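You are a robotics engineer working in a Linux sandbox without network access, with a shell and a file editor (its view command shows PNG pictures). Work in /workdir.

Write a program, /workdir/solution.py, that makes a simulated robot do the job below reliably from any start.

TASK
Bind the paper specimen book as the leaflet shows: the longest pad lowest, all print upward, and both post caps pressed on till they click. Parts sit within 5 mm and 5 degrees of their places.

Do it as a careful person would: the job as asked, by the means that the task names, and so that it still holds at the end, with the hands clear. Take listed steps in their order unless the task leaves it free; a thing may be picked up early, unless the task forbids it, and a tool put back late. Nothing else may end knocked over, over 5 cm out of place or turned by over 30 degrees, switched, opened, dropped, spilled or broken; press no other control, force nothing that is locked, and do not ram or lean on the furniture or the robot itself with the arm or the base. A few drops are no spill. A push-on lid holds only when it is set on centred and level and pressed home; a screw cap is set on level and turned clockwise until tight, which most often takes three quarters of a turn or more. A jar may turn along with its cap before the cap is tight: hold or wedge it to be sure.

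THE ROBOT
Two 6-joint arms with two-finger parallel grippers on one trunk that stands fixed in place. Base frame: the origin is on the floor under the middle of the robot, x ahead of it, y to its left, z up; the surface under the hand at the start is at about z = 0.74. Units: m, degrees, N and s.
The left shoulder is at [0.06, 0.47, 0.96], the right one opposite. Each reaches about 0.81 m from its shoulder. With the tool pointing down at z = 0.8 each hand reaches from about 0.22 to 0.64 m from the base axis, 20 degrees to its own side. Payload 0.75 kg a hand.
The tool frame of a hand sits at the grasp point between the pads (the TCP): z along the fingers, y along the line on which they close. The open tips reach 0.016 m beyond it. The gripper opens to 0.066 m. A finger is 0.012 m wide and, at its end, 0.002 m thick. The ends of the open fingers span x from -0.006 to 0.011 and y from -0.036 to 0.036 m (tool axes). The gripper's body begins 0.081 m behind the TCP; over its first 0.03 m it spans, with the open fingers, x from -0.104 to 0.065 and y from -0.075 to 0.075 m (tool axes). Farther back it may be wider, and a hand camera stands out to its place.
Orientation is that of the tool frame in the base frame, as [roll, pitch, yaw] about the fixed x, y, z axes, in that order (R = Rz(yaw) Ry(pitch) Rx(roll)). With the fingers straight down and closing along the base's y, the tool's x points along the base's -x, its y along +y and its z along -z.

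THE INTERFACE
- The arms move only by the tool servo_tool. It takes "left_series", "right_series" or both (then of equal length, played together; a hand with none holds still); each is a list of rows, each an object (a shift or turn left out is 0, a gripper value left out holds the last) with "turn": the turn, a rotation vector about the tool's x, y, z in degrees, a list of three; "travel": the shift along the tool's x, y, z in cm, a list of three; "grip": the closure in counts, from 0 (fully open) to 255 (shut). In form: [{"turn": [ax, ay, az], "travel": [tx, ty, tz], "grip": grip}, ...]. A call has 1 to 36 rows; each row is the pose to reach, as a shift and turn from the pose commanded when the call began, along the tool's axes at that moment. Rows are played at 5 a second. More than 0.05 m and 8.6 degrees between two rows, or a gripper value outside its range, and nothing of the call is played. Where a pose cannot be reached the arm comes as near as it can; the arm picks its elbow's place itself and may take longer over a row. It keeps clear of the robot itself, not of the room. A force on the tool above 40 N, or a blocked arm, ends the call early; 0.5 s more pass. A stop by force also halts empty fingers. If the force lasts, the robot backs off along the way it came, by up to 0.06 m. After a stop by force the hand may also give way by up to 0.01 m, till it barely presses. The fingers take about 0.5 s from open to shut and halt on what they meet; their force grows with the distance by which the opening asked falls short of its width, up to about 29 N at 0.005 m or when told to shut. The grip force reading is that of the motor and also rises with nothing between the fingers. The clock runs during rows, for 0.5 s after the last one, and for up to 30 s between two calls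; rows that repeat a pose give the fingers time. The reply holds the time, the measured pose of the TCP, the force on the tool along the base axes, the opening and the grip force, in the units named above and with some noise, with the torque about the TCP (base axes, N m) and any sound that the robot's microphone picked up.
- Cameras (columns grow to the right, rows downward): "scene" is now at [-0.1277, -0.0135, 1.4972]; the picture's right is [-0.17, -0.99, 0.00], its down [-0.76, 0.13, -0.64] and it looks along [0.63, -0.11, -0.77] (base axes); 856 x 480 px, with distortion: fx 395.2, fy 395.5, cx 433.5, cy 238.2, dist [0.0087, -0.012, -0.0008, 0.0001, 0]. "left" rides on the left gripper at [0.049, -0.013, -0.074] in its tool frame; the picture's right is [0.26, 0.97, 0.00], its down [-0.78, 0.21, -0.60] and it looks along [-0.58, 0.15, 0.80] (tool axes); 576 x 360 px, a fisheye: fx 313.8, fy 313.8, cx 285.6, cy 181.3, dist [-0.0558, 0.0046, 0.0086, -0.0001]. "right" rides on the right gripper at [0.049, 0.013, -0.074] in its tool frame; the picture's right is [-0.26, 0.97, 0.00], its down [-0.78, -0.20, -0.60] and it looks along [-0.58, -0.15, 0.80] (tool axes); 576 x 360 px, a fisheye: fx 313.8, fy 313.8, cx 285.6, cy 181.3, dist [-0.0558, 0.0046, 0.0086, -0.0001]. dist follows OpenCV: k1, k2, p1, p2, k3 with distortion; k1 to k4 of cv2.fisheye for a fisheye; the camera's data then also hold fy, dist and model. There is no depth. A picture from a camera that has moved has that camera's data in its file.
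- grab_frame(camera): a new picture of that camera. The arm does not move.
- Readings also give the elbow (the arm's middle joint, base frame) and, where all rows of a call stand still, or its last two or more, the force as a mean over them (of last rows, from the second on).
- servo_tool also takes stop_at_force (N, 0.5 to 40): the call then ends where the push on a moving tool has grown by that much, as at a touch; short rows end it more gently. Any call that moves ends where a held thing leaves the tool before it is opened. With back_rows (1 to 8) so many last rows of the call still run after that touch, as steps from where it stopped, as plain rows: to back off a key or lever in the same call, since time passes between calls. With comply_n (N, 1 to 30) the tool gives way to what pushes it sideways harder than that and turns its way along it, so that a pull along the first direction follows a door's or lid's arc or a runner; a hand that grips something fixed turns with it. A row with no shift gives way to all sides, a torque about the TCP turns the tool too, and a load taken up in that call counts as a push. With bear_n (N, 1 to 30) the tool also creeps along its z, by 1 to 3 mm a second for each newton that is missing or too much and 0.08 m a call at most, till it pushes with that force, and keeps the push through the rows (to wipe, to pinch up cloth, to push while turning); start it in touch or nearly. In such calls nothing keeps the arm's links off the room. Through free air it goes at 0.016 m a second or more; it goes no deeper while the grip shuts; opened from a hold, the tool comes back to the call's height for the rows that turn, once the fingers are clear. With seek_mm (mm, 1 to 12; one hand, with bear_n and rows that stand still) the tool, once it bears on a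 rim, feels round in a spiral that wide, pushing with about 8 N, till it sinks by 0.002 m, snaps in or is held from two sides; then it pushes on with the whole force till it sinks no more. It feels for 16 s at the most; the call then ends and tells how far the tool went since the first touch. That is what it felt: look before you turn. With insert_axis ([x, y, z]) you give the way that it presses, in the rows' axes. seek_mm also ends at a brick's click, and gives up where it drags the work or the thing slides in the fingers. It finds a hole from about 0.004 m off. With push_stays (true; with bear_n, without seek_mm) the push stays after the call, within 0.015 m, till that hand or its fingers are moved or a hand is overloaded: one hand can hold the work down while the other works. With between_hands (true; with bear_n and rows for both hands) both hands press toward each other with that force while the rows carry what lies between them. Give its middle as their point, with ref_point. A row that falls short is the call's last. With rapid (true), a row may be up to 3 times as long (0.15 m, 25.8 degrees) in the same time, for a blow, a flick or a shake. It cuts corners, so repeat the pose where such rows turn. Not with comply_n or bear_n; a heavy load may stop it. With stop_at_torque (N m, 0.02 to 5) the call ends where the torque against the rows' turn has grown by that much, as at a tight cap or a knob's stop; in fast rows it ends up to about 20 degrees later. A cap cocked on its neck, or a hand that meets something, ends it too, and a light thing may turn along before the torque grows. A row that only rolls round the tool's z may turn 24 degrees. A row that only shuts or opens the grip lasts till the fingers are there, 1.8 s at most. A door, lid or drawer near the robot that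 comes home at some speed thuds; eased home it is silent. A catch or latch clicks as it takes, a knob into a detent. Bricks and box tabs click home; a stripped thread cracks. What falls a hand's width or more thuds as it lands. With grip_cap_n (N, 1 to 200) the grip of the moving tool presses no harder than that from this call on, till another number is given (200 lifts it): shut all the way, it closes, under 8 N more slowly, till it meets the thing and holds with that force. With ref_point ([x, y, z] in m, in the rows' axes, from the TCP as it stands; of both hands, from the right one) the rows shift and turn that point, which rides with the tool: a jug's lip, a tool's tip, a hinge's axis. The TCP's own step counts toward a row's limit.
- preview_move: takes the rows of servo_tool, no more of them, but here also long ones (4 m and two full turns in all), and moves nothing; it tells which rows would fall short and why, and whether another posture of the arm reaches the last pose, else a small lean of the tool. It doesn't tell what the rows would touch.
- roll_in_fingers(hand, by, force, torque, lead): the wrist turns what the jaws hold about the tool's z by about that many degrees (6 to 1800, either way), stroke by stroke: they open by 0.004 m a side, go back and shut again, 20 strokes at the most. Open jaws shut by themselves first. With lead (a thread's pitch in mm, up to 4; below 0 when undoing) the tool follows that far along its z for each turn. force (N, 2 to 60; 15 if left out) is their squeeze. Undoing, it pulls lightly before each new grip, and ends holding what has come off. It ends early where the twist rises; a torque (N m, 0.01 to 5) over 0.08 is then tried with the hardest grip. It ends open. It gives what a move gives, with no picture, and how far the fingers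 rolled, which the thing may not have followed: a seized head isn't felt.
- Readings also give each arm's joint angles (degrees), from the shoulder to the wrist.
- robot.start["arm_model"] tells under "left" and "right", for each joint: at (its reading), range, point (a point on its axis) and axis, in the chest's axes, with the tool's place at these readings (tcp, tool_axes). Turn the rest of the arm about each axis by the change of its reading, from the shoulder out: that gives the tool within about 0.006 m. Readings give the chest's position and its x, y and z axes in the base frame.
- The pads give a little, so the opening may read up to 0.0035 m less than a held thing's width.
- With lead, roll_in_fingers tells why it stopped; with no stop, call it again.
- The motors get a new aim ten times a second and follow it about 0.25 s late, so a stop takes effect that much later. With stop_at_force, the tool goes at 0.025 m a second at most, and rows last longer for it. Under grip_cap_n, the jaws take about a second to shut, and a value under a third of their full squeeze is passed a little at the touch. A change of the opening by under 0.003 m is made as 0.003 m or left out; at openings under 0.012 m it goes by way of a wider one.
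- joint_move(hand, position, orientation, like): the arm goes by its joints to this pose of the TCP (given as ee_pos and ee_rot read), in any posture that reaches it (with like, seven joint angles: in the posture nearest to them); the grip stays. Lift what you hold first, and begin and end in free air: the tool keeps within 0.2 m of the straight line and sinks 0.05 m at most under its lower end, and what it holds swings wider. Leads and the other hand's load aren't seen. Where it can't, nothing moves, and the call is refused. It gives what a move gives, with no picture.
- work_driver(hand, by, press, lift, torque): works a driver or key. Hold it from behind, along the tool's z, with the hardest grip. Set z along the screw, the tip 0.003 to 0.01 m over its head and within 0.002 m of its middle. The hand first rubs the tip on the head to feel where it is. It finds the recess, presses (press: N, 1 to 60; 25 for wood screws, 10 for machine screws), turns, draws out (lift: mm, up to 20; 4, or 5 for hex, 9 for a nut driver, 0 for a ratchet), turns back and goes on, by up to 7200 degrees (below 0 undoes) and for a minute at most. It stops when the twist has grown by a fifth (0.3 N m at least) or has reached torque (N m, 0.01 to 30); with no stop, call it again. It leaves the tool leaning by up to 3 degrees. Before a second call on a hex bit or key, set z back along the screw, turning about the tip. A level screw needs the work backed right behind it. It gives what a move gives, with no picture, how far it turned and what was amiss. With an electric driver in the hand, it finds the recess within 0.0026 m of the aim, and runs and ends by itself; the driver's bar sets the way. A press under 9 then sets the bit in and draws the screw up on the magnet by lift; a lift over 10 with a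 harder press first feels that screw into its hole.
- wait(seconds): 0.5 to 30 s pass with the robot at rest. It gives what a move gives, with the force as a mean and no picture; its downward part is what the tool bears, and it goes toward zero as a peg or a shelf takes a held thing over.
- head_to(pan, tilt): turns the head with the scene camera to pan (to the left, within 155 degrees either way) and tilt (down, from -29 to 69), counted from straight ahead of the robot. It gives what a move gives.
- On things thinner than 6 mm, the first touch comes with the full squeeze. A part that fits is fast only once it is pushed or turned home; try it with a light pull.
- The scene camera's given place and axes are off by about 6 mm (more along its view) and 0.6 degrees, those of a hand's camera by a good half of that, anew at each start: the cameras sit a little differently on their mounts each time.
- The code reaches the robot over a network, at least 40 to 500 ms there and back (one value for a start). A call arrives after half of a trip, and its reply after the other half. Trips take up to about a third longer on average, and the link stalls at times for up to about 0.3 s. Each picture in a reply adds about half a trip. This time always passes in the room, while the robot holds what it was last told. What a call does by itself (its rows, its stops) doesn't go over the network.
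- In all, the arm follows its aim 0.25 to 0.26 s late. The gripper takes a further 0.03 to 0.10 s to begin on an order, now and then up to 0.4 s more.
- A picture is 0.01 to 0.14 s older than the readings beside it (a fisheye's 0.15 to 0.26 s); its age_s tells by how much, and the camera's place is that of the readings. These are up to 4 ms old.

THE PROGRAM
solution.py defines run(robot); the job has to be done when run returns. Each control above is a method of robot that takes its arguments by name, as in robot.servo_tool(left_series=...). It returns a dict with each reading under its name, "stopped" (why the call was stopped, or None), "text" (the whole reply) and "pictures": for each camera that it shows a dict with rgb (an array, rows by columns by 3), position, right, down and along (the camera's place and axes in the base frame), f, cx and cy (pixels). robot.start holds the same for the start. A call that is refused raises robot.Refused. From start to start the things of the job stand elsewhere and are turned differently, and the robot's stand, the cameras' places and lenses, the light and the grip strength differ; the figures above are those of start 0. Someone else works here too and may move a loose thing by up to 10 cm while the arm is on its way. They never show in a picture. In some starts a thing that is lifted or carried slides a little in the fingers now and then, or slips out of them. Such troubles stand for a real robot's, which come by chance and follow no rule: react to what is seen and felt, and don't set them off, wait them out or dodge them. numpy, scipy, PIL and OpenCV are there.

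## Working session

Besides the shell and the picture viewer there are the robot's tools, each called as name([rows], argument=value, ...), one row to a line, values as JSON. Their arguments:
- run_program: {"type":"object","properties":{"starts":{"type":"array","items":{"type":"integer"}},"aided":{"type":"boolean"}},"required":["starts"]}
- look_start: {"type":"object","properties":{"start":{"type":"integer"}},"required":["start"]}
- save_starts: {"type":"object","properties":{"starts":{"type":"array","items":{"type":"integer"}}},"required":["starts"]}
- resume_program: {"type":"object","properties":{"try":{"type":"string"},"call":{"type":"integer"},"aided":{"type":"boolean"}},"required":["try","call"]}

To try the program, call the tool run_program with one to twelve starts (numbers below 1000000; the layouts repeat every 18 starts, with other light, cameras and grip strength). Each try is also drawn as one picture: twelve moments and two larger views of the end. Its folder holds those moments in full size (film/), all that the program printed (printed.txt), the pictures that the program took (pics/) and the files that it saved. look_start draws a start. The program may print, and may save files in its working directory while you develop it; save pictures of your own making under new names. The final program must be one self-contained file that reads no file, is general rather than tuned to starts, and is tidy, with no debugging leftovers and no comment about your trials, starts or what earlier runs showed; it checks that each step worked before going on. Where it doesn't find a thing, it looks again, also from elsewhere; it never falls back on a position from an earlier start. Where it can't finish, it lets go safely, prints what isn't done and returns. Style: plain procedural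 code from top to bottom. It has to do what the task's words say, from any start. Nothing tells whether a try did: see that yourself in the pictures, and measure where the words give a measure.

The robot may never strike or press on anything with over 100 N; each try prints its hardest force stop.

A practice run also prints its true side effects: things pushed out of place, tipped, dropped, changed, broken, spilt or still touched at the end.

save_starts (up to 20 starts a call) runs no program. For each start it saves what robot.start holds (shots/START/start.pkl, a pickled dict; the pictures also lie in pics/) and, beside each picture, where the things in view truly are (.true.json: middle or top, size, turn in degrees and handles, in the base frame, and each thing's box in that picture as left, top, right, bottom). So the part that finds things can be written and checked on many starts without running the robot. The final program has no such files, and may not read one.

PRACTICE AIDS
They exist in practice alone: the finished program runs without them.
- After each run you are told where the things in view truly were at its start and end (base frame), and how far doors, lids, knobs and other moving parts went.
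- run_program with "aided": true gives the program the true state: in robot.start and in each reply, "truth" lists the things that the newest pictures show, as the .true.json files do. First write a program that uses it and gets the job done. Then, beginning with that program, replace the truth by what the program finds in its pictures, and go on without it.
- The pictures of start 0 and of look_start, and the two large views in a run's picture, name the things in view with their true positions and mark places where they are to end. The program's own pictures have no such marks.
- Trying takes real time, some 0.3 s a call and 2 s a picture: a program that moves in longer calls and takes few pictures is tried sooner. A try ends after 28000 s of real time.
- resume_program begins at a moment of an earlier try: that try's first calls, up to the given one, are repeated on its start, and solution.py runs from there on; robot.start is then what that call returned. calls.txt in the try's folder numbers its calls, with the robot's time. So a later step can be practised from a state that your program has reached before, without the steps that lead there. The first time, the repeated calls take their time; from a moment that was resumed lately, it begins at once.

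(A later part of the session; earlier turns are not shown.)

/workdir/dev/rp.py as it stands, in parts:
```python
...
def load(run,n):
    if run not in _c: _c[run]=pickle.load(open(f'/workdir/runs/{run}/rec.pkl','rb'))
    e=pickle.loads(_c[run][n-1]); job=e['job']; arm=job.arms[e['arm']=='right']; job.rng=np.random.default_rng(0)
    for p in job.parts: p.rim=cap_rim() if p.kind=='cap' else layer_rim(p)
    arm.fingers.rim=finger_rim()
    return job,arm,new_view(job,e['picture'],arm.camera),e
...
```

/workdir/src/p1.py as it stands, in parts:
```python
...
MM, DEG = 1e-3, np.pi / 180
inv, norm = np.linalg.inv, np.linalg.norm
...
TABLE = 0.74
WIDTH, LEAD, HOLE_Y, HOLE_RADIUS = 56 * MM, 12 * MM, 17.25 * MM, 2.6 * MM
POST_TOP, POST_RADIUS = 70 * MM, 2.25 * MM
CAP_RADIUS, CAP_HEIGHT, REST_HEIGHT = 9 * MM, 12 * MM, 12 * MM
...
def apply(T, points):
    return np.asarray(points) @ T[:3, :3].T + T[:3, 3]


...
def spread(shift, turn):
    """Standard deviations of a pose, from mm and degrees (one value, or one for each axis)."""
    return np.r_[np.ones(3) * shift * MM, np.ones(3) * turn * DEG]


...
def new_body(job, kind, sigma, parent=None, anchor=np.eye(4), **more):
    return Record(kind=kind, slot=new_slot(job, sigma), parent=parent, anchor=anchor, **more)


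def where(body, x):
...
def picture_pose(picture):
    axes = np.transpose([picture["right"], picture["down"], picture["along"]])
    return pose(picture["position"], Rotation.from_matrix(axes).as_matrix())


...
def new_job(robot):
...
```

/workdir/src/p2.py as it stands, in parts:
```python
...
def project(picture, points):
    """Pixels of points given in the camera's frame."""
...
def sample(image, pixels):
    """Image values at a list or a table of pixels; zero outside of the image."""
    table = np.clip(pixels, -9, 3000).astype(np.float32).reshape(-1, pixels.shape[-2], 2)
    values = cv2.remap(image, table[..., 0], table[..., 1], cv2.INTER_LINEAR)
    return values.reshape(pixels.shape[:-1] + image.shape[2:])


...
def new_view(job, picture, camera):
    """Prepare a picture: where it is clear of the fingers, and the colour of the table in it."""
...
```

```bash
cd /workdir; cat src/p4.py; cat dev/exp_common.py; cat dev/e5.py; cat dev/dbg.py; cat dev/lib.py; cat dev/rp.py; cat dev/mkexp.sh
```

```text
# ---------------------------------------------------------------- moving the arms

def readings_for(job, arm, T):
    """The joint readings at which the tool truly is at T."""
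    own = job.x[arm.slot]
    q = joints_for(arm, T @ inv(nudge(own[9:])))
    return q - joint_errors(q, own)


def joint_lag(arm, q, way):
    """How far a joint's aim must lie ahead of it, for weight and friction, to go this way."""
    radius = wrist_radius(q)
    weight = np.array([0, -2.91 * radius, -0.32, 0, 0, 0])
    friction = np.array([0.17, 0.3 + 1.85 * radius, 0.44, 0.1, 0.2, 0.3])
    return (weight + way * friction) * DEG + arm.lag[(way + 1) // 2, np.arange(6)]


def take_reply(job, arm, reply):
    note_pose(job, arm, read_pose(reply, arm.name))
    arm.opening, arm.reply = reply[arm.name + "_opening"], reply


def send(job, arm, aims, **options):
    """Play these aims as rows, split up to keep within the limits on rows and calls."""
    poses, last = [], arm.aim
    for aim in aims:
        step = as_six(inv(last) @ aim)
        count = int(max(norm(step[:3]) / 0.045, norm(step[3:]) / (8 * DEG))) + 1
        poses += [last @ nudge(step * (k + 1) / count) for k in range(count)]
        last = aim
    while poses:
        rows = []
        for aim in poses[:36]:
            step = as_six(inv(arm.aim) @ aim)
            if norm(step[3:]) > 150 * DEG:
                break
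            rows.append({"travel": (100 * step[:3]).tolist(), "turn": (step[3:] / DEG).tolist(),
                         "grip": arm.grip})
        take_reply(job, arm, job.robot.servo_tool(**{arm.name + "_series": rows}, **options))
        arm.aim, poses = poses[len(rows) - 1], poses[len(rows):]
        if arm.reply["stopped"]:
            arm.aim = forward(arm, arm.q)
            raise Setback(f"the {arm.name} arm was stopped: {arm.reply['stopped']}")


def set_aim(job, arm, aim):
    """Go by the joints to this aim, from which the rows count afterwards."""
    angles = Rotation.from_matrix(aim[:3, :3]).as_euler("xyz", degrees=True)
    take_reply(job, arm, job.robot.joint_move(
        hand=arm.name, position=aim[:3, 3].tolist(), orientation=angles.tolist()))
    arm.aim = aim


def line(arm, start, end, step):
    """Poses along a straight line, turning the way that the wrist's range allows."""
    first, last = joints_for(arm, start), joints_for(arm, end)
    turn = np.abs(last - first)[3:].max() + abs(last[0] - first[0])
    count = int(max(norm(end[:3, 3] - start[:3, 3]) / step, turn / (10 * DEG))) + 1
    return [pose(start[:3, 3] + share * (end[:3, 3] - start[:3, 3]),
                 forward(arm, first + share * (last - first))[:3, :3])
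            for share in np.arange(1, count + 1) / count]


def follow(job, arm, readings, learn=True):
    """Lead the joints through these readings and come to rest at the last."""
    aims, reached, way = [], arm.q, arm.way
    for q in readings:
        turns = np.abs(q - reached) > np.array([0.15, 0.15, 0.15, 0.3, 0.2, 0.5]) * DEG
        way = np.where(turns, np.sign(q - reached), way).astype(int)
        reached = np.where(turns, q, reached)
        aims.append(forward(arm, q + joint_lag(arm, q, way)))
    send(job, arm, aims + aims[-1:] * 2)
    arm.way = way
    if learn:
        arm.lag[(way + 1) // 2, np.arange(6)] += 0.5 * np.clip(q - arm.q, -0.6 * DEG, 0.6 * DEG)


def move(job, arm, T, step=0.03, learn=False):
    poses = line(arm, where(arm, job.x), T, step)
    follow(job, arm, [readings_for(job, arm, T) for T in poses], learn)


def come_down(job, arm, T, rows=8, slack=1.0):
    """Come down to T from just above, with each joint turning steadily one way."""
    end, top = readings_for(job, arm, T), readings_for(job, arm, raised(T, 5 * MM))
    top -= np.where([0, 1, 1, 0, 1, 0], np.sign(end - top), 1) * slack * DEG
    follow(job, arm, [top, top] + list(np.linspace(top, end, rows + 1)))


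def offset_from(job, arm, T):
    """The farthest that a point near the fingertips lies from where it would be at T."""
    near = lattice([-0.01, 0.02], [-0.02, 0.02], [TIP_Z])
    return norm(apply(where(arm, job.x), near) - apply(T, near), axis=1).max()


def settle(job, arm, T, within=0.8 * MM, step=0.01):
    """Move to T and correct until the tool is there."""
    for _ in range(6):
        if offset_from(job, arm, T) < within:
            break
        come_down(job, arm, T)


def set_opening(job, arm, opening):
    arm.grip = int(round(255 * (1 - min(opening / FULL_OPENING, 1))))
    send(job, arm, [arm.aim] * 5)


import pickle
exec_dbg=None
LOG=open('log.txt','w'); NPIC=[0]; REC=[]
def log(*a): print(*a,file=LOG,flush=True)
def six(T): return np.round(as_six(T)/spread(1,1),2)
def look(job,arm,tag=''):
    r=job.robot.grab_frame(camera=arm.name); picture=r['pictures'][arm.name]
    note_pose(job,arm,picture_pose(picture)@inv(arm.camera.anchor))
    view=new_view(job,picture,arm.camera)
    REC.append(pickle.dumps(dict(tag=tag,picture=picture,arm=arm.name,job=Record(**{k:v for k,v in vars(job).items() if k!='robot'}),truth=r.get('truth'))))
    f=match_view(job,view,[p for p in job.parts if p.known and p.kind!='cap']+([arm.fingers] if arm.grip==0 else []))
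    NPIC[0]+=1; cv2.imwrite(f'd{NPIC[0]:03d}.jpg',drawn(job,view,f.values(),1)); log('look',NPIC[0],tag,{k[:6]:float(round(support(v),2)) for k,v in f.items()})
    job.truth=r.get('truth')
    return f
_follow=follow
def follow(job,arm,poses,learn=True):
    q0=arm.q.copy(); _follow(job,arm,poses,learn); q=poses[-1]
    log('  mv',len(poses),'err',np.round((q-arm.q)/DEG,2),'mm',np.round((forward(arm,arm.q)-forward(arm,q))[:3,3]/MM,1),'F',arm.reply[arm.name+'_contact_force'])
def park(job,arm):
    T=pose((0.28,np.sign(arm.shoulder[1])*0.55,1.05),pointing_down(0)); move(job,arm,T,learn=False); set_aim(job,arm,T)
def grasp_at(s,yaw=0,pitch=0,h=1.5*MM):
    return pose((s,0,h+5.5*MM*abs(np.sin(pitch))),pointing_down(yaw,pitch))@pose((-TIP_X,0,-TIP_Z))
def tru(job,part):
    t=[t for t in job.truth or [] if t['name']==TRUE_NAME.get(part.name,'post cap')]
    return [(k['centre'],k['yaw'],k['tilt'],k['foot_top_z']) for k in t]
def pick(job,arm,part,G,width=WIDTH):
    set_opening(job,arm,1); move(job,arm,raised(where(arm,job.x),max(0,0.87-where(arm,job.x)[2,3]))); move(job,arm,raised(where(part,job.x)@G,0.10)); look(job,arm,'hover')
    move(job,arm,raised(where(part,job.x)@G,0.025)); look(job,arm,'near')
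    settle(job,arm,raised(where(part,job.x)@G,0.012)); move(job,arm,where(part,job.x)@G,0.003); look(job,arm,'down')
    log('grasp error',six(inv(where(part,job.x)@G)@where(arm,job.x)))
    set_opening(job,arm,0); log('opening',arm.opening,arm.reply[arm.name+'_finger_force'],arm.reply['text'][:60])
    assume(job,part,where(part,job.x),spread(2,2),arm); arm.held=part
    for h in (0,0.025,0.07):
        if h: move(job,arm,raised(where(arm,job.x),h),0.01)
        loosen(job,part,spread([2,.5,2],[.5,3,.5])); look(job,arm,'held'); log('held',six(G@inv(where(arm,job.x))@where(part,job.x)),tru(job,part),arm.opening)
def thread(job,arm,part,height):
    board=job.board
    goal=lambda dx,z: where(board,job.x)@pose((dx,0,z))@inv(where(part,job.x))@where(arm,job.x)
    move(job,arm,goal(0.03,0.09)); loosen(job,part,spread([1,.2,1],[.2,1,.2])); look(job,arm,'over'); log('held',six(inv(where(arm,job.x))@where(part,job.x)))
    settle(job,arm,goal(0.015,0.078),1.5*MM); look(job,arm,'over2'); settle(job,arm,goal(0,0.075),0.6*MM); loosen(job,part,spread(.3,.2)); look(job,arm,'above')
    settle(job,arm,goal(0,0.074),0.6*MM); log('align',six(inv(where(board,job.x))@where(part,job.x)))
    move(job,arm,goal(0,max(0.058,height+.002)),0.003,False); loosen(job,part,spread(1,1)); loosen(job,board,spread([1,1,0],[0,0,1])); look(job,arm,'in'); log('in',six(inv(where(board,job.x))@where(part,job.x)),tru(job,part),tru(job,board))
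    move(job,arm,goal(0,height+.002),0.005,False); loosen(job,part,spread(1,1)); loosen(job,board,spread([1,1,0],[0,0,1])); look(job,arm,'low'); log('low',six(inv(where(board,job.x))@where(part,job.x)),tru(job,part),tru(job,board))
    set_opening(job,arm,1); log(arm.reply['text'][:80]); assume(job,part,where(board,job.x)@pose((0,0,height)),spread([.5,.5,.2],[.2,.2,1]),board); arm.held=None; part.bound=True
    move(job,arm,raised(where(arm,job.x),0.1),0.015); loosen(job,board,spread([1,1,0],[0,0,1])); look(job,arm,'after'); log('after',six(inv(where(board,job.x))@where(part,job.x)),tru(job,part),tru(job,board))
def begin(robot):
    job=new_job(robot)
    for arm in job.arms: park(job,arm)
    robot.head_to(pan=0,tilt=50); tp=true_poses(job,robot.grab_frame(camera='scene')['truth'])
    for p in job.parts: assume(job,p,tp[p.name],LYING)
    return job
def run(robot):
    np.set_printoptions(precision=2,suppress=True,linewidth=200)
    try: experiment(begin(robot))
    finally: pickle.dump(REC,open('rec.pkl','wb'))
def experiment(job):
    arm=job.arms[1]; rng=np.random.default_rng(0)
    T=pose((0.44,-0.25,0.83),pointing_down(1.5)); move(job,arm,raised(T,0.03)); come_down(job,arm,T); come_down(job,arm,T)
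    tip=lambda q: apply(forward(arm,q),[0.01,0,TIP_Z])
    def mid(q): return q+(joint_lag(arm,q,np.ones(6,int))+joint_lag(arm,q,-np.ones(6,int)))/2
    for name in ('edge','centre'):
        aim=arm.aim if name=='edge' else forward(arm,mid(arm.q)); p0=tip(arm.q); out=[]
        for k in range(14): send(job,arm,[aim]*3); out.append((tip(arm.q)-p0)/MM)
        log(name); log(np.round(np.array(out).T,1))
    for second in (4,2):
      for trial in range(5):
        come_down(job,arm,T); goal=tip(arm.q)+rng.normal(0,1*MM,3); errs=[]; extra=np.zeros((2,6))
        for k in range(12):
            e=(goal-tip(arm.q))[:2]; errs.append(round(float(norm(e))/MM,1))
            if norm(e)<0.35*MM: break
            q=arm.q; J=np.array([(tip(q+1e-5*np.eye(6)[j])-tip(q))[:2]/1e-5 for j in (0,second)]).T
            d=np.zeros(6); d[[0,second]]=np.linalg.solve(J,e); act=np.zeros(6,bool); act[[0,second]]=np.abs(d[[0,second]])*norm(J,axis=0)>0.24*MM
            d*=act; way=np.where(d>0,1,-1); ix=((way+1)//2,np.arange(6))
            edge=np.where(act,q+d+joint_lag(arm,q,way)+extra[ix]-way*0.05*DEG,mid(q))
            send(job,arm,[forward(arm,(edge+mid(q))/2)]+[forward(arm,edge)]*2+[forward(arm,mid(q+d))])
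            extra[ix]+=act*0.7*(q+d-arm.q)
        q=arm.q; dq=np.eye(6)[1]*0.75*DEG; one=np.eye(6)[1]; top=mid(q)*(1-one)+one*(q+joint_lag(arm,q,np.ones(6,int)))
        send(job,arm,[forward(arm,top+dq*s) for s in (0,.25,.5,.75,1,1)])
        share=(arm.q-q)[1]/dq[1]
        log(second,errs,'descent',round(share,2),np.round((tip(arm.q)-tip(q+dq*share))/MM,1),np.round((arm.q-q)/DEG,2))
TRUE_NAME={'back board':'back board','front cover':'front cover','spine bar':'spine bar',**{c+' pad':c+' paper pad' for c in 'green pink blue yellow orange white'.split()}}
def true_poses(job,things):
    out={}
    for part in job.parts:
        c=[t for t in things if t['name']==TRUE_NAME.get(part.name,'post cap')]
        if part.kind=='cap':
            if part.known: c=sorted(c,key=lambda t:norm(np.array(t['centre'])-where(part,job.x)[:3,3]))
            else: c=c[part.name[0]=='s':]
        if c:
            t=c[0]; T=flat(*t['centre'][:2],t['foot_top_z'][0],t['yaw']*DEG); out[part.name]=T@pose((-(part.low[0]+part.high[0])/2,0,0))
    return out
def drawn(job,view,finds=(),s=2):
    im=cv2.resize(view.picture['rgb'][...,::-1],None,fx=s,fy=s,interpolation=cv2.INTER_CUBIC); eye=where(view.camera,job.x)
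    px=lambda u:tuple(np.round(np.clip((u+.5)*s-.5,-99,9999)).astype(int))
    for b in [p for p in job.parts if p.known]+([view.camera.parent.fingers] if view.camera.parent and view.camera.parent.grip==0 else []):
        g=predict_edges(view,job.x,b)
        for u in g.pixels[visible_edges(job,view,job.x,b,g)]: cv2.circle(im,px(u),1,(0,0,255),-1)
    cs,_=cv2.findContours(cv2.resize(np.uint8(view.clear<.5),None,fx=s,fy=s),cv2.RETR_LIST,cv2.CHAIN_APPROX_SIMPLE); cv2.drawContours(im,cs,-1,(255,0,255),1)
    for f in finds:
        for u in f.pixels[f.good]: cv2.circle(im,px(u),1,(0,255,0),-1)
    return im
import glob,pickle,json,sys,time
src=''.join(open(f).read() for f in sorted(glob.glob('/workdir/src/p?.py')))
open('/tmp/_all.py','w').write(src)
exec(compile(src,'/tmp/_all.py','exec'))
exec(open('/workdir/dev/dbg.py').read())
np.set_printoptions(precision=2,suppress=True,linewidth=200)
exec(open('/workdir/dev/lib.py').read())
_c={}
def load(run,n):
    if run not in _c: _c[run]=pickle.load(open(f'/workdir/runs/{run}/rec.pkl','rb'))
    e=pickle.loads(_c[run][n-1]); job=e['job']; arm=job.arms[e['arm']=='right']; job.rng=np.random.default_rng(0)
    for p in job.parts: p.rim=cap_rim() if p.kind=='cap' else layer_rim(p)
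    arm.fingers.rim=finger_rim()
    return job,arm,new_view(job,e['picture'],arm.camera),e
def tile(ims,c):
    ims=ims+[ims[0]*0]*(-len(ims)%c); cv2.imwrite('/workdir/v.png',np.vstack([np.hstack(ims[i:i+c]) for i in range(0,len(ims),c)]))
def report(job,view,f):
    g=predict_edges(view,job.x,f.body); k=f.body.rim.kind
    return ' '.join(f"{n}:{support(f,i):.2f}({np.mean((f.stray/g.gain)[f.good&(k==i)])*1000:+.2f})" for i,n in enumerate('SEHFP') if support(f,i)>0)
cd /workdir; cat src/p1.py src/p2.py src/p4.py dev/dbg.py dev/exp_common.py "$@" > solution.py; python -m py_compile solution.py
```

View /workdir/start0/pics/000_scene.png

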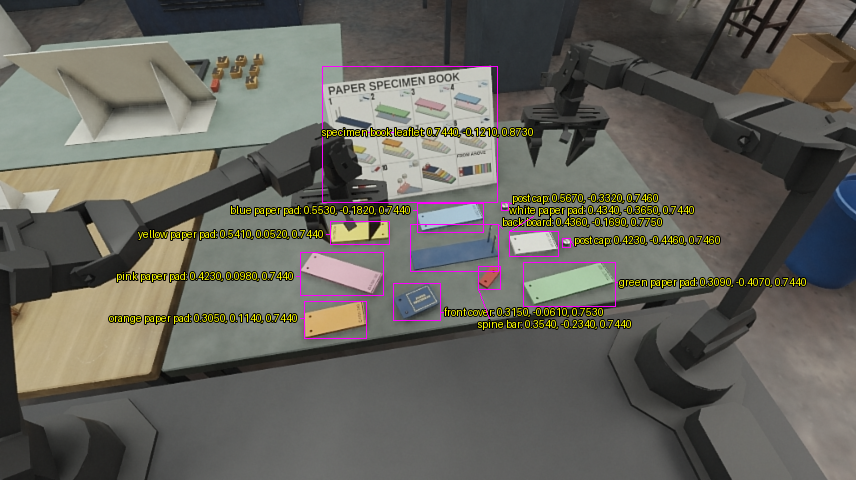

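```bash
cd /workdir; cat dev/lay.py; ls shots/0 runs/005_start0 runs/010_start18 | head -80; python - <<'E'
import json,glob
f=glob.glob('shots/0/**/*scene*.true.json',recursive=True); print(f)
t=json.load(open(f[0])); 
for k in t['things']: print(k)
E
cat dev/t3.py dev/t2.py
```

```text
import json,numpy as np,cv2,glob,pickle
DIM={'back board':.204,'green paper pad':.2,'pink paper pad':.181,'blue paper pad':.162,'yellow paper pad':.143,'orange paper pad':.124,'white paper pad':.105,'front cover':.086,'spine bar':.024,'post cap':.018,'specimen book leaflet':0}
COL={'back board':(110,70,40),'green paper pad':(120,220,120),'pink paper pad':(200,170,240),'blue paper pad':(240,200,150),'yellow paper pad':(100,230,230),'orange paper pad':(50,160,240),'white paper pad':(255,255,255),'front cover':(140,60,20),'spine bar':(30,30,220),'post cap':(0,0,0)}
ims=[]
for s in range(18):
    th={}
    for f in glob.glob(f'shots/{s}/pics/000_*.true.json'):
        d=json.load(open(f)); d=d if isinstance(d,list) else d['things']
        for t in d: th[(t['name'],tuple(np.round(t['centre'],2)))]=t
    im=np.full((330,640,3),170,np.uint8)
    P=lambda x,y:(int(320-y*480),int(330-(x-0.12)*480))
    for sy in(.47,-.47):
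        for r in(.56,.6): cv2.circle(im,P(.06,sy),int(r*480),(120,120,120),1)
    for t in th.values():
        n=t['name']
        if n not in DIM: continue
        c=np.array(t['centre'][:2]); a=np.radians(t['yaw']); u=np.array([np.cos(a),np.sin(a)]); v=np.array([-u[1],u[0]])
        if n=='post cap': cv2.circle(im,P(*c),4,(0,0,0),-1); continue
        if 'leaflet' in n:
            L,W=t['size'][:2]; cv2.polylines(im,[np.array([P(*(c+i*u*L/2+j*v*W/2)) for i,j in((1,1),(1,-1),(-1,-1),(-1,1))])],True,(0,0,0),2); continue
        L=DIM[n]; cv2.fillPoly(im,[np.array([P(*(c+i*u*L/2+j*v*.028)) for i,j in((1,1),(1,-1),(-1,-1),(-1,1))])],COL[n])
        for j in(1,-1): cv2.circle(im,P(*(c-u*(L/2-.012)+j*v*.017)),2,(0,0,0),-1)
    cv2.putText(im,str(s),(5,20),0,.7,(0,0,0),2); cv2.rectangle(im,(0,0),(639,329),(0,0,0)); ims.append(im)
cv2.imwrite('v.png',np.vstack([np.hstack(ims[i:i+3]) for i in range(0,18,3)]))
print(list(th.values())[:3])
runs/005_start0:
calls.txt
film
film.png
log2.pkl
pics
printed.txt
solution.py

runs/010_start18:
calls.txt
d001.jpg
d002.jpg
d003.jpg
d004.jpg
d005.jpg
d006.jpg
d007.jpg
d008.jpg
d009.jpg
d010.jpg
d011.jpg
d012.jpg
d013.jpg
d014.jpg
d015.jpg
d016.jpg
d017.jpg
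d018.jpg
d019.jpg
d020.jpg
d021.jpg
d022.jpg
d023.jpg
d024.jpg
d025.jpg
d026.jpg
d027.jpg
d028.jpg
d029.jpg
d030.jpg
d031.jpg
d032.jpg
d033.jpg
d034.jpg
d035.jpg
d036.jpg
d037.jpg
d038.jpg
d039.jpg
d040.jpg
d041.jpg
d042.jpg
d043.jpg
d044.jpg
d045.jpg
d046.jpg
d047.jpg
d048.jpg
d049.jpg
d050.jpg
d051.jpg
d052.jpg
d053.jpg
d054.jpg
d055.jpg
d056.jpg
d057.jpg
film
film.png
log.txt
pics
printed.txt
rec.pkl
solution.py

shots/0:
pics
start.pkl
['shots/0/pics/000_scene.true.json']
{'name': 'back board', 'centre': [0.436, -0.169, 0.775], 'size': [0.204, 0.056, 0.07], 'yaw': 92.0, 'tilt': 0, 'foot_top_z': [0.74, 0.81], 'box': [410, 224, 498, 271]}
{'name': 'green paper pad', 'centre': [0.309, -0.407, 0.744], 'size': [0.2, 0.056, 0.008], 'yaw': -83.0, 'tilt': 0, 'foot_top_z': [0.74, 0.748], 'box': [523, 262, 615, 306]}
{'name': 'pink paper pad', 'centre': [0.423, 0.098, 0.744], 'size': [0.181, 0.056, 0.008], 'yaw': -119.0, 'tilt': 0, 'foot_top_z': [0.74, 0.748], 'box': [300, 252, 383, 295]}
{'name': 'blue paper pad', 'centre': [0.553, -0.182, 0.744], 'size': [0.162, 0.056, 0.008], 'yaw': -85.0, 'tilt': 0, 'foot_top_z': [0.74, 0.748], 'box': [417, 203, 483, 232]}
{'name': 'yellow paper pad', 'centre': [0.541, 0.052, 0.744], 'size': [0.143, 0.056, 0.008], 'yaw': 86.0, 'tilt': 0, 'foot_top_z': [0.74, 0.748], 'box': [330, 221, 389, 244]}
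{'name': 'orange paper pad', 'centre': [0.305, 0.114, 0.744], 'size': [0.124, 0.056, 0.008], 'yaw': -86.0, 'tilt': 0, 'foot_top_z': [0.74, 0.748], 'box': [304, 301, 366, 338]}
{'name': 'white paper pad', 'centre': [0.434, -0.365, 0.744], 'size': [0.105, 0.056, 0.008], 'yaw': -91.0, 'tilt': 0, 'foot_top_z': [0.74, 0.748], 'box': [509, 231, 558, 256]}
{'name': 'front cover', 'centre': [0.315, -0.061, 0.753], 'size': [0.086, 0.056, 0.003], 'yaw': -72.0, 'tilt': 0, 'foot_top_z': [0.752, 0.755], 'box': [393, 283, 440, 320]}
{'name': 'spine bar', 'centre': [0.354, -0.234, 0.744], 'size': [0.024, 0.056, 0.008], 'yaw': -137.0, 'tilt': 0, 'foot_top_z': [0.74, 0.748], 'box': [478, 266, 500, 289]}
{'name': 'post cap', 'centre': [0.423, -0.446, 0.746], 'size': [0.018, 0.018, 0.012], 'yaw': -64.0, 'tilt': 0, 'foot_top_z': [0.74, 0.752], 'box': [562, 238, 570, 247]}
{'name': 'post cap', 'centre': [0.567, -0.332, 0.746], 'size': [0.018, 0.018, 0.012], 'yaw': -6.0, 'tilt': 0, 'foot_top_z': [0.74, 0.752], 'box': [501, 202, 508, 210]}
{'name': 'specimen book leaflet', 'centre': [0.744, -0.121, 0.873], 'size': [0.42, 0.193, 0.265], 'yaw': -87.0, 'tilt': 0, 'foot_top_z': [0.74, 1.005], 'box': [322, 66, 497, 202]}
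exec(open('/workdir/dev/lib.py').read())
s=13;ims=[]
d=pickle.load(open(f'runs/005_start{s}/log2.pkl','rb')); job=new_job(Record(start=d['start'])); tp=true_poses(job,d['scenes'][0]['truth'])
for p in job.parts[:9]: assume(job,p,tp[p.name],LYING)
for n,e in enumerate(d['log']):
    arm=job.arms[e['h']=='right']; note_pose(job,arm,picture_pose(e['pic'])@inv(arm.camera.anchor)); view=new_view(job,e['pic'],arm.camera)
    f=match_view(job,view,job.parts[:9]+[arm.fingers])
    bad=[p.name for p in job.parts[:9] if find_edges(job,view,job.x,p,.5,np.zeros((6,6))).testable.sum()>40 and p.name not in f]
    if bad or n<1:
        print(n,bad,end=';'); 
        if len(ims)<6: ims.append(drawn(job,view,f.values(),1))
ims+=[ims[0]*0]*6
cv2.imwrite('v.png',np.vstack([np.hstack(ims[i:i+3]) for i in (0,3)]))
exec(open('/workdir/dev/lib.py').read())
data={}
def collect(job,view,parts,tag):
    for p in parts:
        sp=lattice(np.linspace(p.low[0]+.005,p.high[0]-.005,12),np.linspace(-.015,.015,5),[p.high[2]]); u=project(view.picture,apply(inv(where(view.camera,job.x))@where(p,job.x),sp))
        ok=sample(view.clear,u)>.99
        if ok.mean()>.7:
            c=sample(view.rgb,u)[ok]; m=np.median(c,0)
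            if np.median(norm(c-m,axis=1))<12: data.setdefault(p.name,[]).append(np.r_[m,view.table,tag])
for s in range(36):
    st=pickle.load(open(f'shots/{s}/start.pkl','rb')); job=new_job(Record(start=st))
    tp=true_poses(job,json.load(open(f'shots/{s}/pics/000_scene.true.json'))['things'])
    for p in job.parts[:9]:
        if p.name in tp: assume(job,p,tp[p.name],LYING)
    cam=new_body(job,'camera',spread(4,.4),None,picture_pose(st['pictures']['scene']))
    view=new_view(job,st['pictures']['scene'],cam); collect(job,view,[p for p in job.parts if p.known],0)
    for arm in job.arms:
        view=new_view(job,st['pictures'][arm.name],arm.camera); f=match_view(job,view,[p for p in job.parts if p.known]+[arm.fingers])
        collect(job,view,[v.body for k,v in f.items() if k!='fingers'],1)
        if 'fingers' in f: data.setdefault(arm.name,[]).append(job.x[arm.camera.slot]/spread(1,1))
for h in('left','right'): v=np.array(data.pop(h)); print(h,len(v),v.mean(0),v.std(0))
for s in (0,13):
    d=pickle.load(open(f'runs/005_start{s}/log2.pkl','rb')); job=new_job(Record(start=d['start'])); tp=true_poses(job,d['scenes'][0]['truth'])
    for p in job.parts[:9]: assume(job,p,tp[p.name],LYING)
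    R={}; nf=[0,0]
    for e in d['log']:
        arm=job.arms[e['h']=='right']; note_pose(job,arm,picture_pose(e['pic'])@inv(arm.camera.anchor)); view=new_view(job,e['pic'],arm.camera)
        f=match_view(job,view,job.parts[:9]+[arm.fingers]); collect(job,view,[v.body for k,v in f.items() if k!='fingers'],2)
        for p in job.parts[:9]:
            if find_edges(job,view,job.x,p,.5,np.zeros((6,6))).testable.sum()>40: nf[p.name in f]+=1
        for k,v in f.items():
            er,g=misfit(view,job.x,v)
            for gi in range(6):
                m=v.good&(v.body.rim.group==gi)&(g.gain>1)
                if m.sum()>4: R.setdefault((v.body.kind,gi),[]).append((er/g.gain)[m].mean())
    print(s,nf,{k:(round(np.mean(v),2),round(np.std(v),2)) for k,v in sorted(R.items())})
    print([(as_six(inv(tp[p.name])@where(p,job.x))/spread(1,1))[[0,1,2,5]] for p in job.parts[:9]])
im=np.full((900,1500,3),255,np.uint8)
for i,(k,v) in enumerate(data.items()):
    ox,oy=(i%5)*300,(i//5)*450
    for r in v:
        for c in range(3):
            col=[0,0,0]; col[2-c]=200; cv2.circle(im,(int(ox+(r[3+c]-80)*2.2),int(oy+440-r[c]*1.6)),3 if r[6]==0 else 1,col,1)
    cv2.putText(im,k,(ox+5,oy+15),0,.5,(0,0,0)); cv2.rectangle(im,(ox,oy),(ox+299,oy+449),(0,0,0))
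cv2.imwrite('v.png',im); pickle.dump(data,open('coldata.pkl','wb'))
```

```bash
cd /workdir; python dev/lay.py >/dev/null; cat runs/010_start18/log.txt | head -60; cat runs/010_start18/printed.txt | head
```

```text
  mv 18 err [-1.51  0.67 -0.41  1.41  0.05 -1.75] mm [-2.6  0.3  0.6] F [-8.5, -4.9, -7.2]
  mv 10 err [ 0.42 -0.31  0.47 -0.74  0.1   0.55] mm [ 2.7 -0.1  1.2] F [-5.7, 3.6, -5.6]
  mv 1 err [ 0.02 -0.01  0.05  0.03 -0.13  0.02] mm [-0.3 -0.1  0.2] F [-6.7, 3.5, -6.9]
  mv 18 err [ 0.2  -0.16  0.1  -0.26  0.35  0.45] mm [ 1.7 -0.1 -0.7] F [-10.1, -4.0, 2.0]
look 1 hover {'green ': 1.0, 'white ': 1.0, 'finger': 1.0}
  mv 3 err [-0.04 -0.41  0.45 -0.01 -0.49  0.12] mm [ 0.2  0.3 -1.2] F [-0.8, -0.7, 4.3]
look 2 near {'green ': 0.97, 'white ': 0.98, 'spine ': 1.0, 'finger': 1.0}
  mv 11 err [-0.12 -0.14  0.1   0.32 -0.07 -0.59] mm [-0.   0.1 -0.6] F [3.3, 0.6, 4.1]
  mv 4 err [-0.06 -0.2  -0.05 -0.24 -0.22  0.41] mm [-2.1  0.2 -1.6] F [-4.3, -0.8, 5.7]
look 3 down {'green ': 1.0, 'white ': 0.93, 'spine ': 1.0, 'finger': 1.0}
grasp error [ 0.76 -2.15  1.33  0.42  0.1  -0.24]
opening 0.0553 25.5 clock: 31.8
left_ee_pos: [0.2786, 0.5499, 1.0481]
left_ee_ro
look 4 held {'green ': 0.98, 'white ': 0.9, 'spine ': 1.0}
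held [ 1.49 -0.16  1.71  0.52 -0.06  0.7 ] [([0.432, -0.366, 0.744], -90.0, 0, [0.74, 0.748])] 0.0553
  mv 3 err [-0.03  0.04 -0.13 -0.48 -0.05  0.53] mm [-1.4  0.9 -0.2] F [9.1, 3.9, -7.9]
look 5 held {'green ': 0.96, 'white ': 0.91, 'spine ': 1.0}
held [ 1.49 -0.16  1.71  0.55 -0.07  0.72] [([0.431, -0.365, 0.769], -90.0, 0, [0.764, 0.773])] 0.0553
  mv 7 err [-0.22 -0.13  0.27 -0.31 -0.19  0.33] mm [-0.   2.5  0.3] F [-1.7, 0.0, -7.9]
look 6 held {'green ': 0.98, 'white ': 0.91}
held [ 1.5  -0.19  1.64  0.51 -0.07  0.72] [([0.432, -0.363, 0.839], -90.0, 1, [0.834, 0.844])] 0.0553
  mv 19 err [ 0.08 -0.22  0.33  0.1  -0.42  0.12] mm [ 0.7 -0.7 -0.2] F [-7.1, -5.7, 1.2]
look 7 over {'back b': 0.91, 'pink p': 0.97, 'blue p': 1.0, 'yellow': 0.99, 'white ': 0.9, 'spine ': 1.0}
  mv 1 err [ 0.02 -0.07 -0.03 -0.08  0.24  0.09] mm [ 0.4  0.3 -0.7] F [9.8, 7.4, -4.6]
look 8 off {'back b': 0.87, 'pink p': 0.99, 'blue p': 0.95, 'yellow': 0.99, 'white ': 0.74, 'spine ': 1.0}
  mv 11 err [ 0.11  0.22 -0.49 -0.14  0.42  0.11] mm [-0.8 -0.9 -0.4] F [2.4, 0.5, 5.3]
  mv 11 err [-0.07 -0.26  0.2   0.06 -0.1   0.05] mm [ 0.1  0.5 -1.1] F [3.2, 0.3, 3.9]
  mv 11 err [-0.03 -0.06 -0.08 -0.15  0.28 -0.  ] mm [-0.1  0.7 -0.8] F [2.3, 0.4, 3.3]
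  mv 11 err [ 0.13  0.07 -0.13  0.06  0.13  0.24] mm [ 0.4 -1.1 -0. ] F [2.6, 1.3, 3.5]
  mv 11 err [-0.06  0.09 -0.12 -0.1   0.04  0.05] mm [-0.8  0.4  0.2] F [0.8, 1.1, 4.6]
  mv 11 err [ 0.11 -0.03 -0.01  0.06  0.1   0.23] mm [ 0.7 -0.7 -0.3] F [2.9, 0.9, 4.3]
  mv 5 err [-0.03  0.94  0.26 -0.03 -0.64 -0.22] mm [1.4 1.1 8.4] F [-6.6, -4.2, 13.6]
TOL 1 0 [ 0.21 -0.75 72.73] -> [ 1.32 -2.3  68.04] ([0.436, -0.169, 0.775], 92.0)
  mv 5 err [-0.23  0.01  0.18  0.05 -0.19 -0.61] mm [-0.4  1.7  0.9] F [-0.5, -0.6, -7.3]
  mv 1 err [-0.18  0.02  0.   -0.21 -0.41 -0.44] mm [-2.2  0.9  0.1] F [-9.4, -7.2, 1.8]
look 9 off {'back b': 0.85, 'pink p': 0.98, 'blue p': 0.95, 'yellow': 0.99, 'spine ': 1.0}
  mv 11 err [-0.    0.16  0.03  0.02 -0.22 -0.14] mm [-0.1 -0.2  1.4] F [2.5, 1.6, 3.8]
  mv 11 err [ 0.03 -0.06 -0.17  0.1   0.3   0.13] mm [ 0.1 -0.5 -1.1] F [2.0, 1.2, 3.6]
  mv 11 err [-0.13 -0.07  0.14  0.03 -0.13 -0.57] mm [-0.2  0.9  0.1] F [2.4, 0.7, 4.3]
  mv 11 err [ 0.07  0.15  0.01 -0.14 -0.21  0.23] mm [-0.3 -0.3  1.2] F [3.0, 1.4, 4.4]
  mv 11 err [-0.04 -0.22  0.19  0.09 -0.15 -0.32] mm [ 0.1  0.2 -0.9] F [3.0, 1.0, 3.8]
  mv 11 err [-0.27 -0.03 -0.1   0.21  0.14 -0.22] mm [-1.   1.2 -0.7] F [2.6, 1.2, 4.4]
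  mv 5 err [-0.07  0.84  0.28  0.03 -0.47 -0.31] mm [1.7 1.5 7.7] F [-0.7, -0.5, 15.3]
TOL -1.5 0 [-0.32  0.85 72.33] -> [ 1.14 -1.06 66.93] ([0.437, -0.168, 0.775], 92.0)
  mv 5 err [-0.04  0.13 -0.21 -0.43  0.22  0.31] mm [-1.1  1.2  0. ] F [-1.9, -0.4, -7.4]
  mv 1 err [ 0.2   0.29 -0.32 -0.22  0.05  0.36] mm [-0.6 -1.5  0.8] F [-11.4, -8.3, 1.0]
look 10 off {'back b': 0.82, 'pink p': 0.99, 'blue p': 0.93, 'yellow': 0.98, 'spine ': 1.0}
  mv 11 err [ 0.11  0.08 -0.21 -0.19  0.25  0.28] mm [-0.1 -0.4 -0.3] F [2.2, 0.7, 4.1]
  mv 5 err [-0.1   0.96 -0.03  0.09 -0.65 -0.49] mm [-0.3  0.3  7.3] F [1.0, -0.2, 13.0]
TOL 2 0 [ 1.6   0.08 72.65] -> [ 1.95  0.37 66.89] ([0.437, -0.168, 0.775], 92.0)
  mv 5 err [-0.04  0.18 -0.15 -0.16  0.1   0.08] mm [-0.6  0.6  0.7] F [-1.8, -1.1, -7.7]
  mv 1 err [-0.05 -0.12 -0.02 -0.12 -0.09 -0.35] mm [-1.   0.2 -1.1] F [-8.1, -6.7, 2.3]
look 11 off {'back b': 0.88, 'pink p': 0.98, 'blue p': 0.91, 'yellow': 0.99, 'spine ': 1.0}
  mv 11 err [-0.06  0.13 -0.06  0.07 -0.16  0.19] mm [-0.7 -0.1  0.7] F [3.5, 2.1, 4.8]
  mv 11 err [ 0.09 -0.12  0.17 -0.04 -0.12  0.11] mm [ 0.6 -0.3 -0.2] F [2.5, 0.8, 3.6]
  mv 5 err [-0.1   0.22  0.04  0.01 -0.13 -0.08] mm [-0.1  0.8  1.9] F [2.0, 0.4, 7.7]
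TOL -2 0 [-2.39 -0.61 72.83] -> [-1.63 -0.63 61.69] ([0.437, -0.168, 0.775], 92.0)
  mv 5 err [-0.18 -0.03 -0.03 -0.16 -0.05 -0.16] mm [-1.3  1.4 -0.4] F [-1.2, -1.0, -6.8]
  mv 1 err [-0.13  0.03 -0.11 -0.24 -0.11 -0.04] mm [-1.8  0.8 -0.3] F [-10.7, -7.7, 0.9]
Traceback (most recent call last):
  File "solution.py", line 712, in run
    try: experiment(begin(robot))
         ~~~~~~~~~~^^^^^^^^^^^^^^
  File "solution.py", line 737, in experiment
    move(job,arm,raised(where(arm,job.x),0.06)); set_aim(job,arm,raised(where(arm,job.x),0.01)); look(job,arm,'after')
```

View /workdir/v.png

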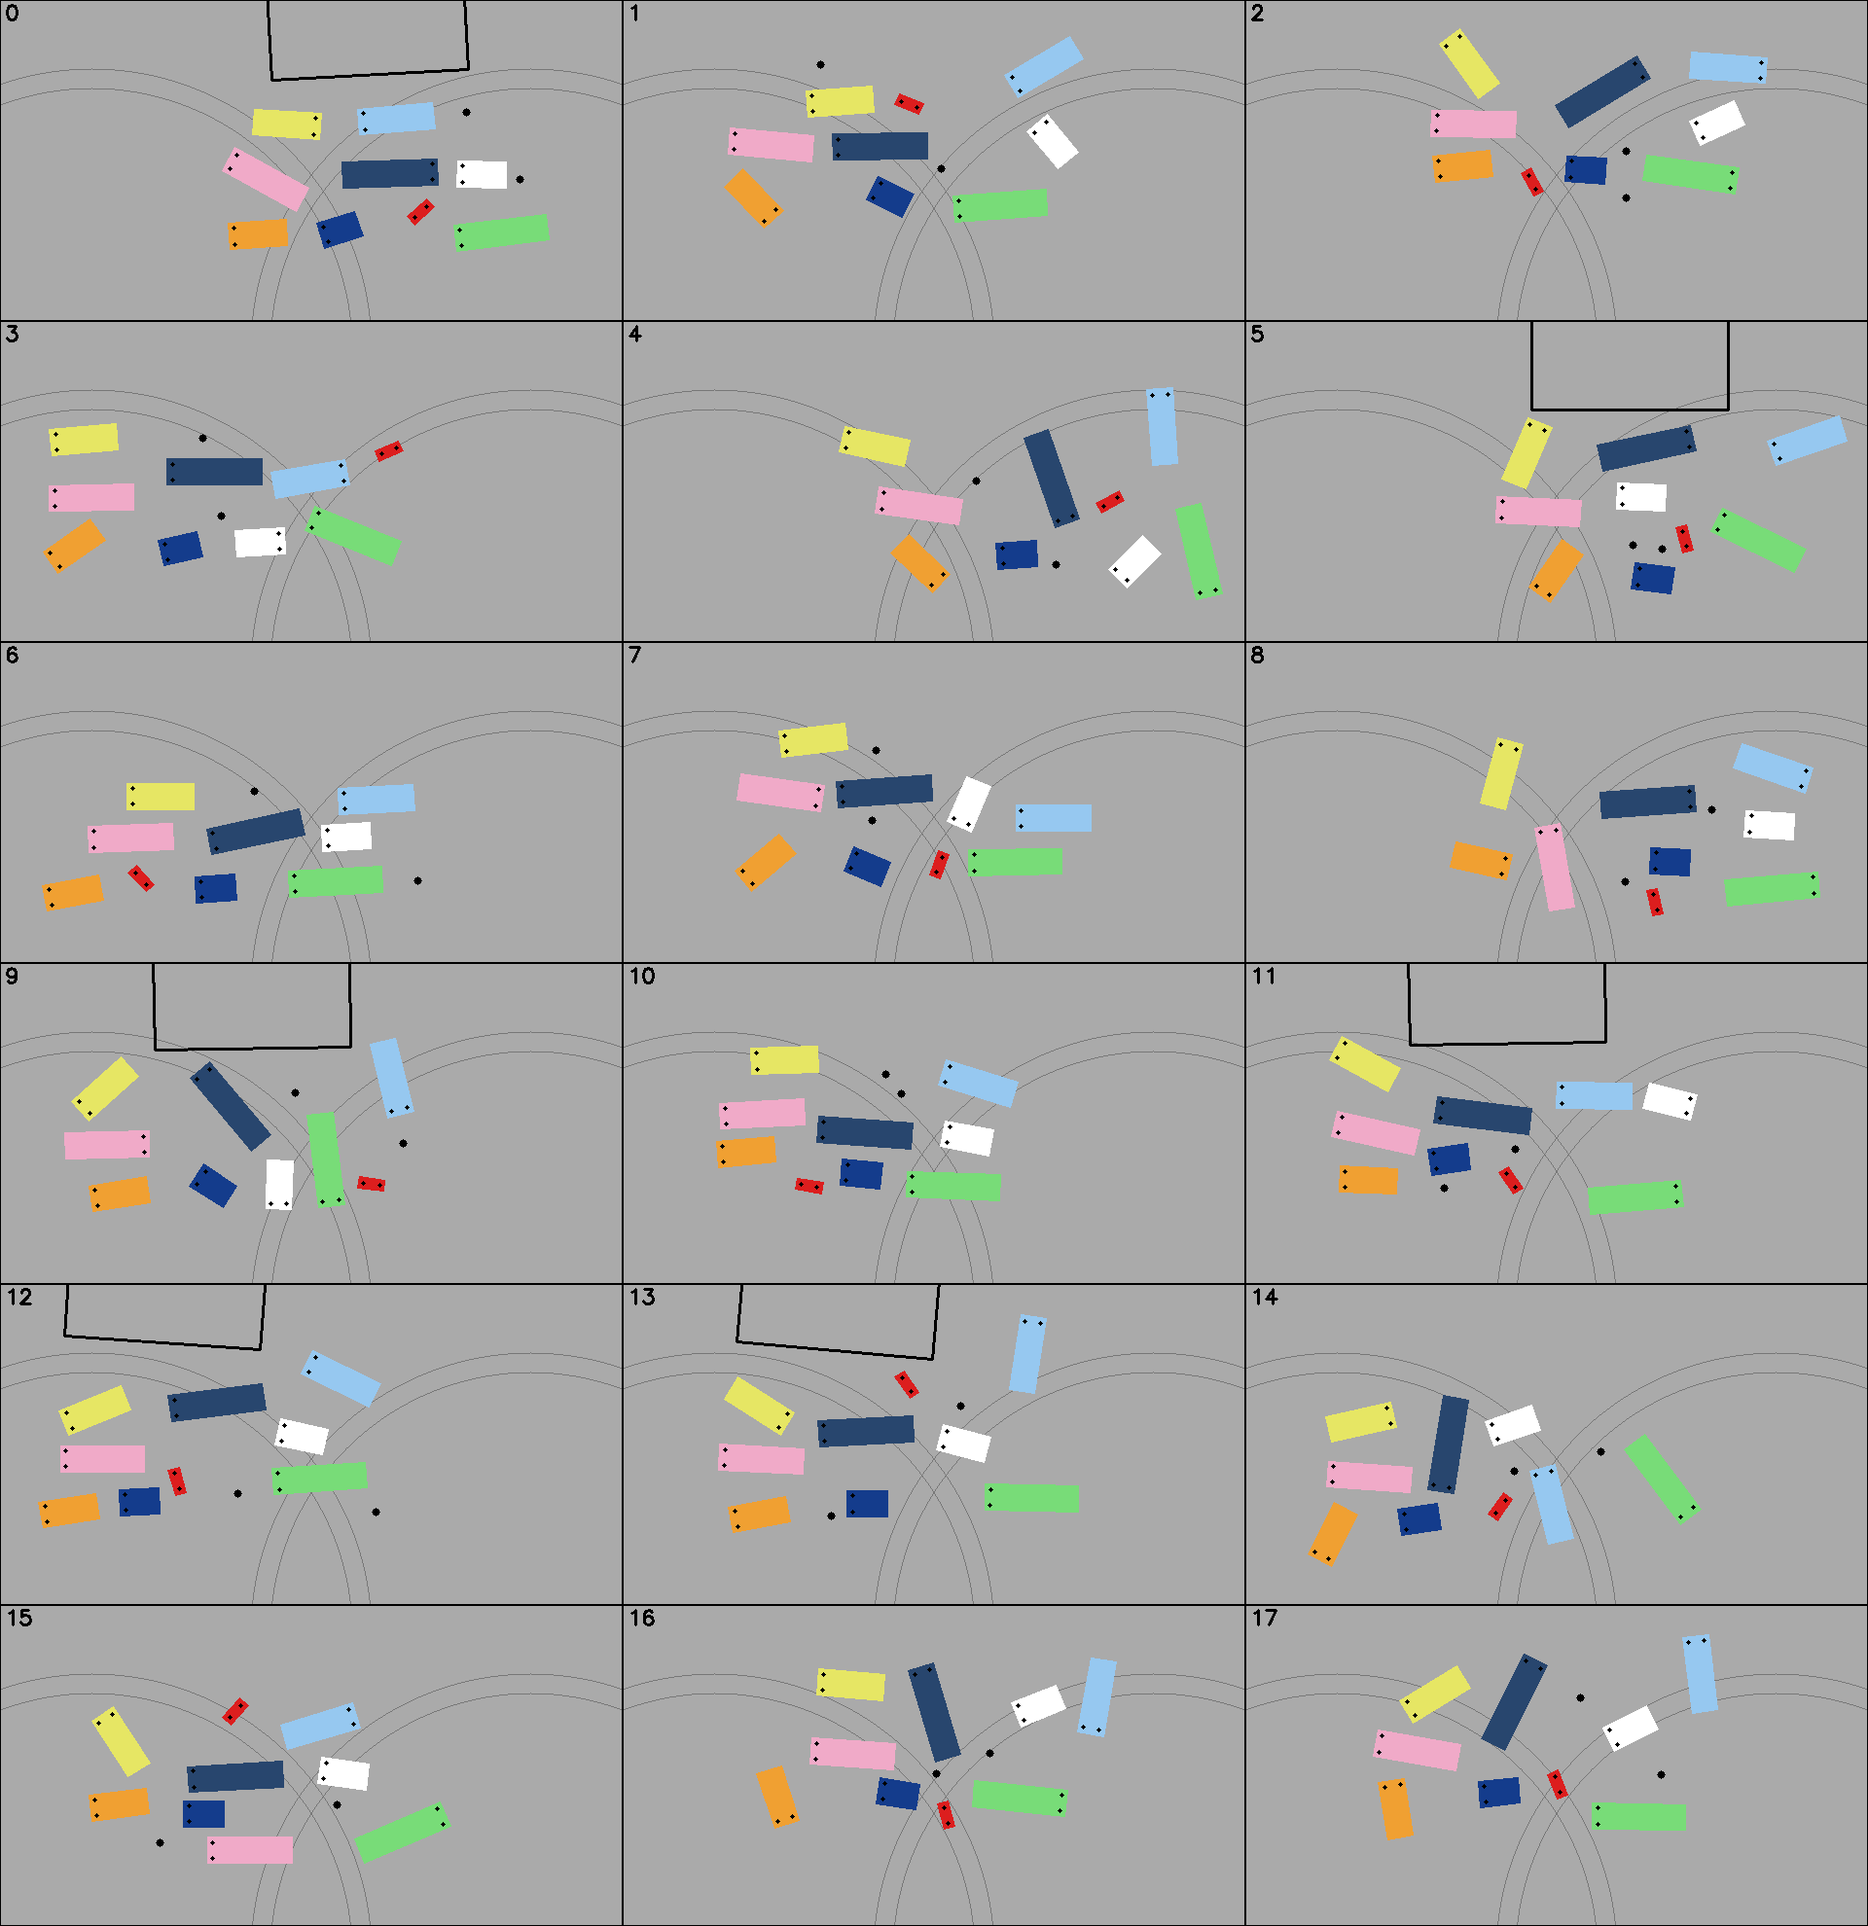

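```bash
cd /workdir; sed -i 's/POST_TOP, POST_RADIUS = 70 \* MM, 2.25 \* MM/POST_TOP, POST_RADIUS = 70 * MM, 2.5 * MM/; s/17.25 \* MM, 2.6 \* MM/17.25 * MM, 2.8 * MM/' src/p1.py
cat > dev/t4.py <<'E'
exec(open('/workdir/dev/lib.py').read())
CELL=2.5*MM
MAP=np.stack(np.meshgrid(np.arange(0.1,0.9,CELL),np.arange(-0.8,0.8,CELL),indexing='ij'),-1)
ims=[]; tilts=set()
for s in range(36):
    for t in json.load(open(f'shots/{s}/pics/000_scene.true.json'))['things']: tilts.add((t['name'],t['tilt'],t['size'][0]))
print(sorted(tilts))
def sc(s):
    if s<0:
        d=pickle.load(open(f'runs/005_start{-s%18}/log2.pkl','rb')); print(d['scenes'][0].keys()); return d['start'],d['scenes'][0]['pic'] if 'pic' in d['scenes'][0] else d['scenes'][0]['pictures']['scene']
    st=pickle.load(open(f'shots/{s}/start.pkl','rb')); return st,st['pictures']['scene']
for s in (-18,-7,-13,2,9,17):
    st,pic=sc(s); job=new_job(Record(start=st)); cam=new_body(job,'camera',spread(4,.4),None,picture_pose(pic)); view=new_view(job,pic,cam)
    pts=np.dstack([MAP,np.full(MAP.shape[:2],0.745)]); im=sample(view.rgb,project(pic,apply(inv(where(cam,job.x)),pts)))
    ims.append(np.uint8(im[::-1,::-1,::-1]))
ims+=[]
cv2.imwrite('v.png',np.vstack([np.hstack(ims[i:i+2]) for i in (0,2,4)]))
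E
python dev/t4.py
```

```text
[('back board', 0, 0.204), ('blue paper pad', 0, 0.162), ('cover rest', 0, 0.064), ('front cover', 0, 0.086), ('green paper pad', 0, 0.2), ('orange paper pad', 0, 0.124), ('pink paper pad', 0, 0.181), ('post cap', 0, 0.018), ('specimen book leaflet', 0, 0.42), ('spine bar', 0, 0.024), ('white paper pad', 0, 0.105), ('yellow paper pad', 0, 0.143)]
dict_keys(['stopped', 'text', 'taken', 'truth', 'pictures'])
dict_keys(['stopped', 'text', 'taken', 'truth', 'pictures'])
dict_keys(['stopped', 'text', 'taken', 'truth', 'pictures'])
```

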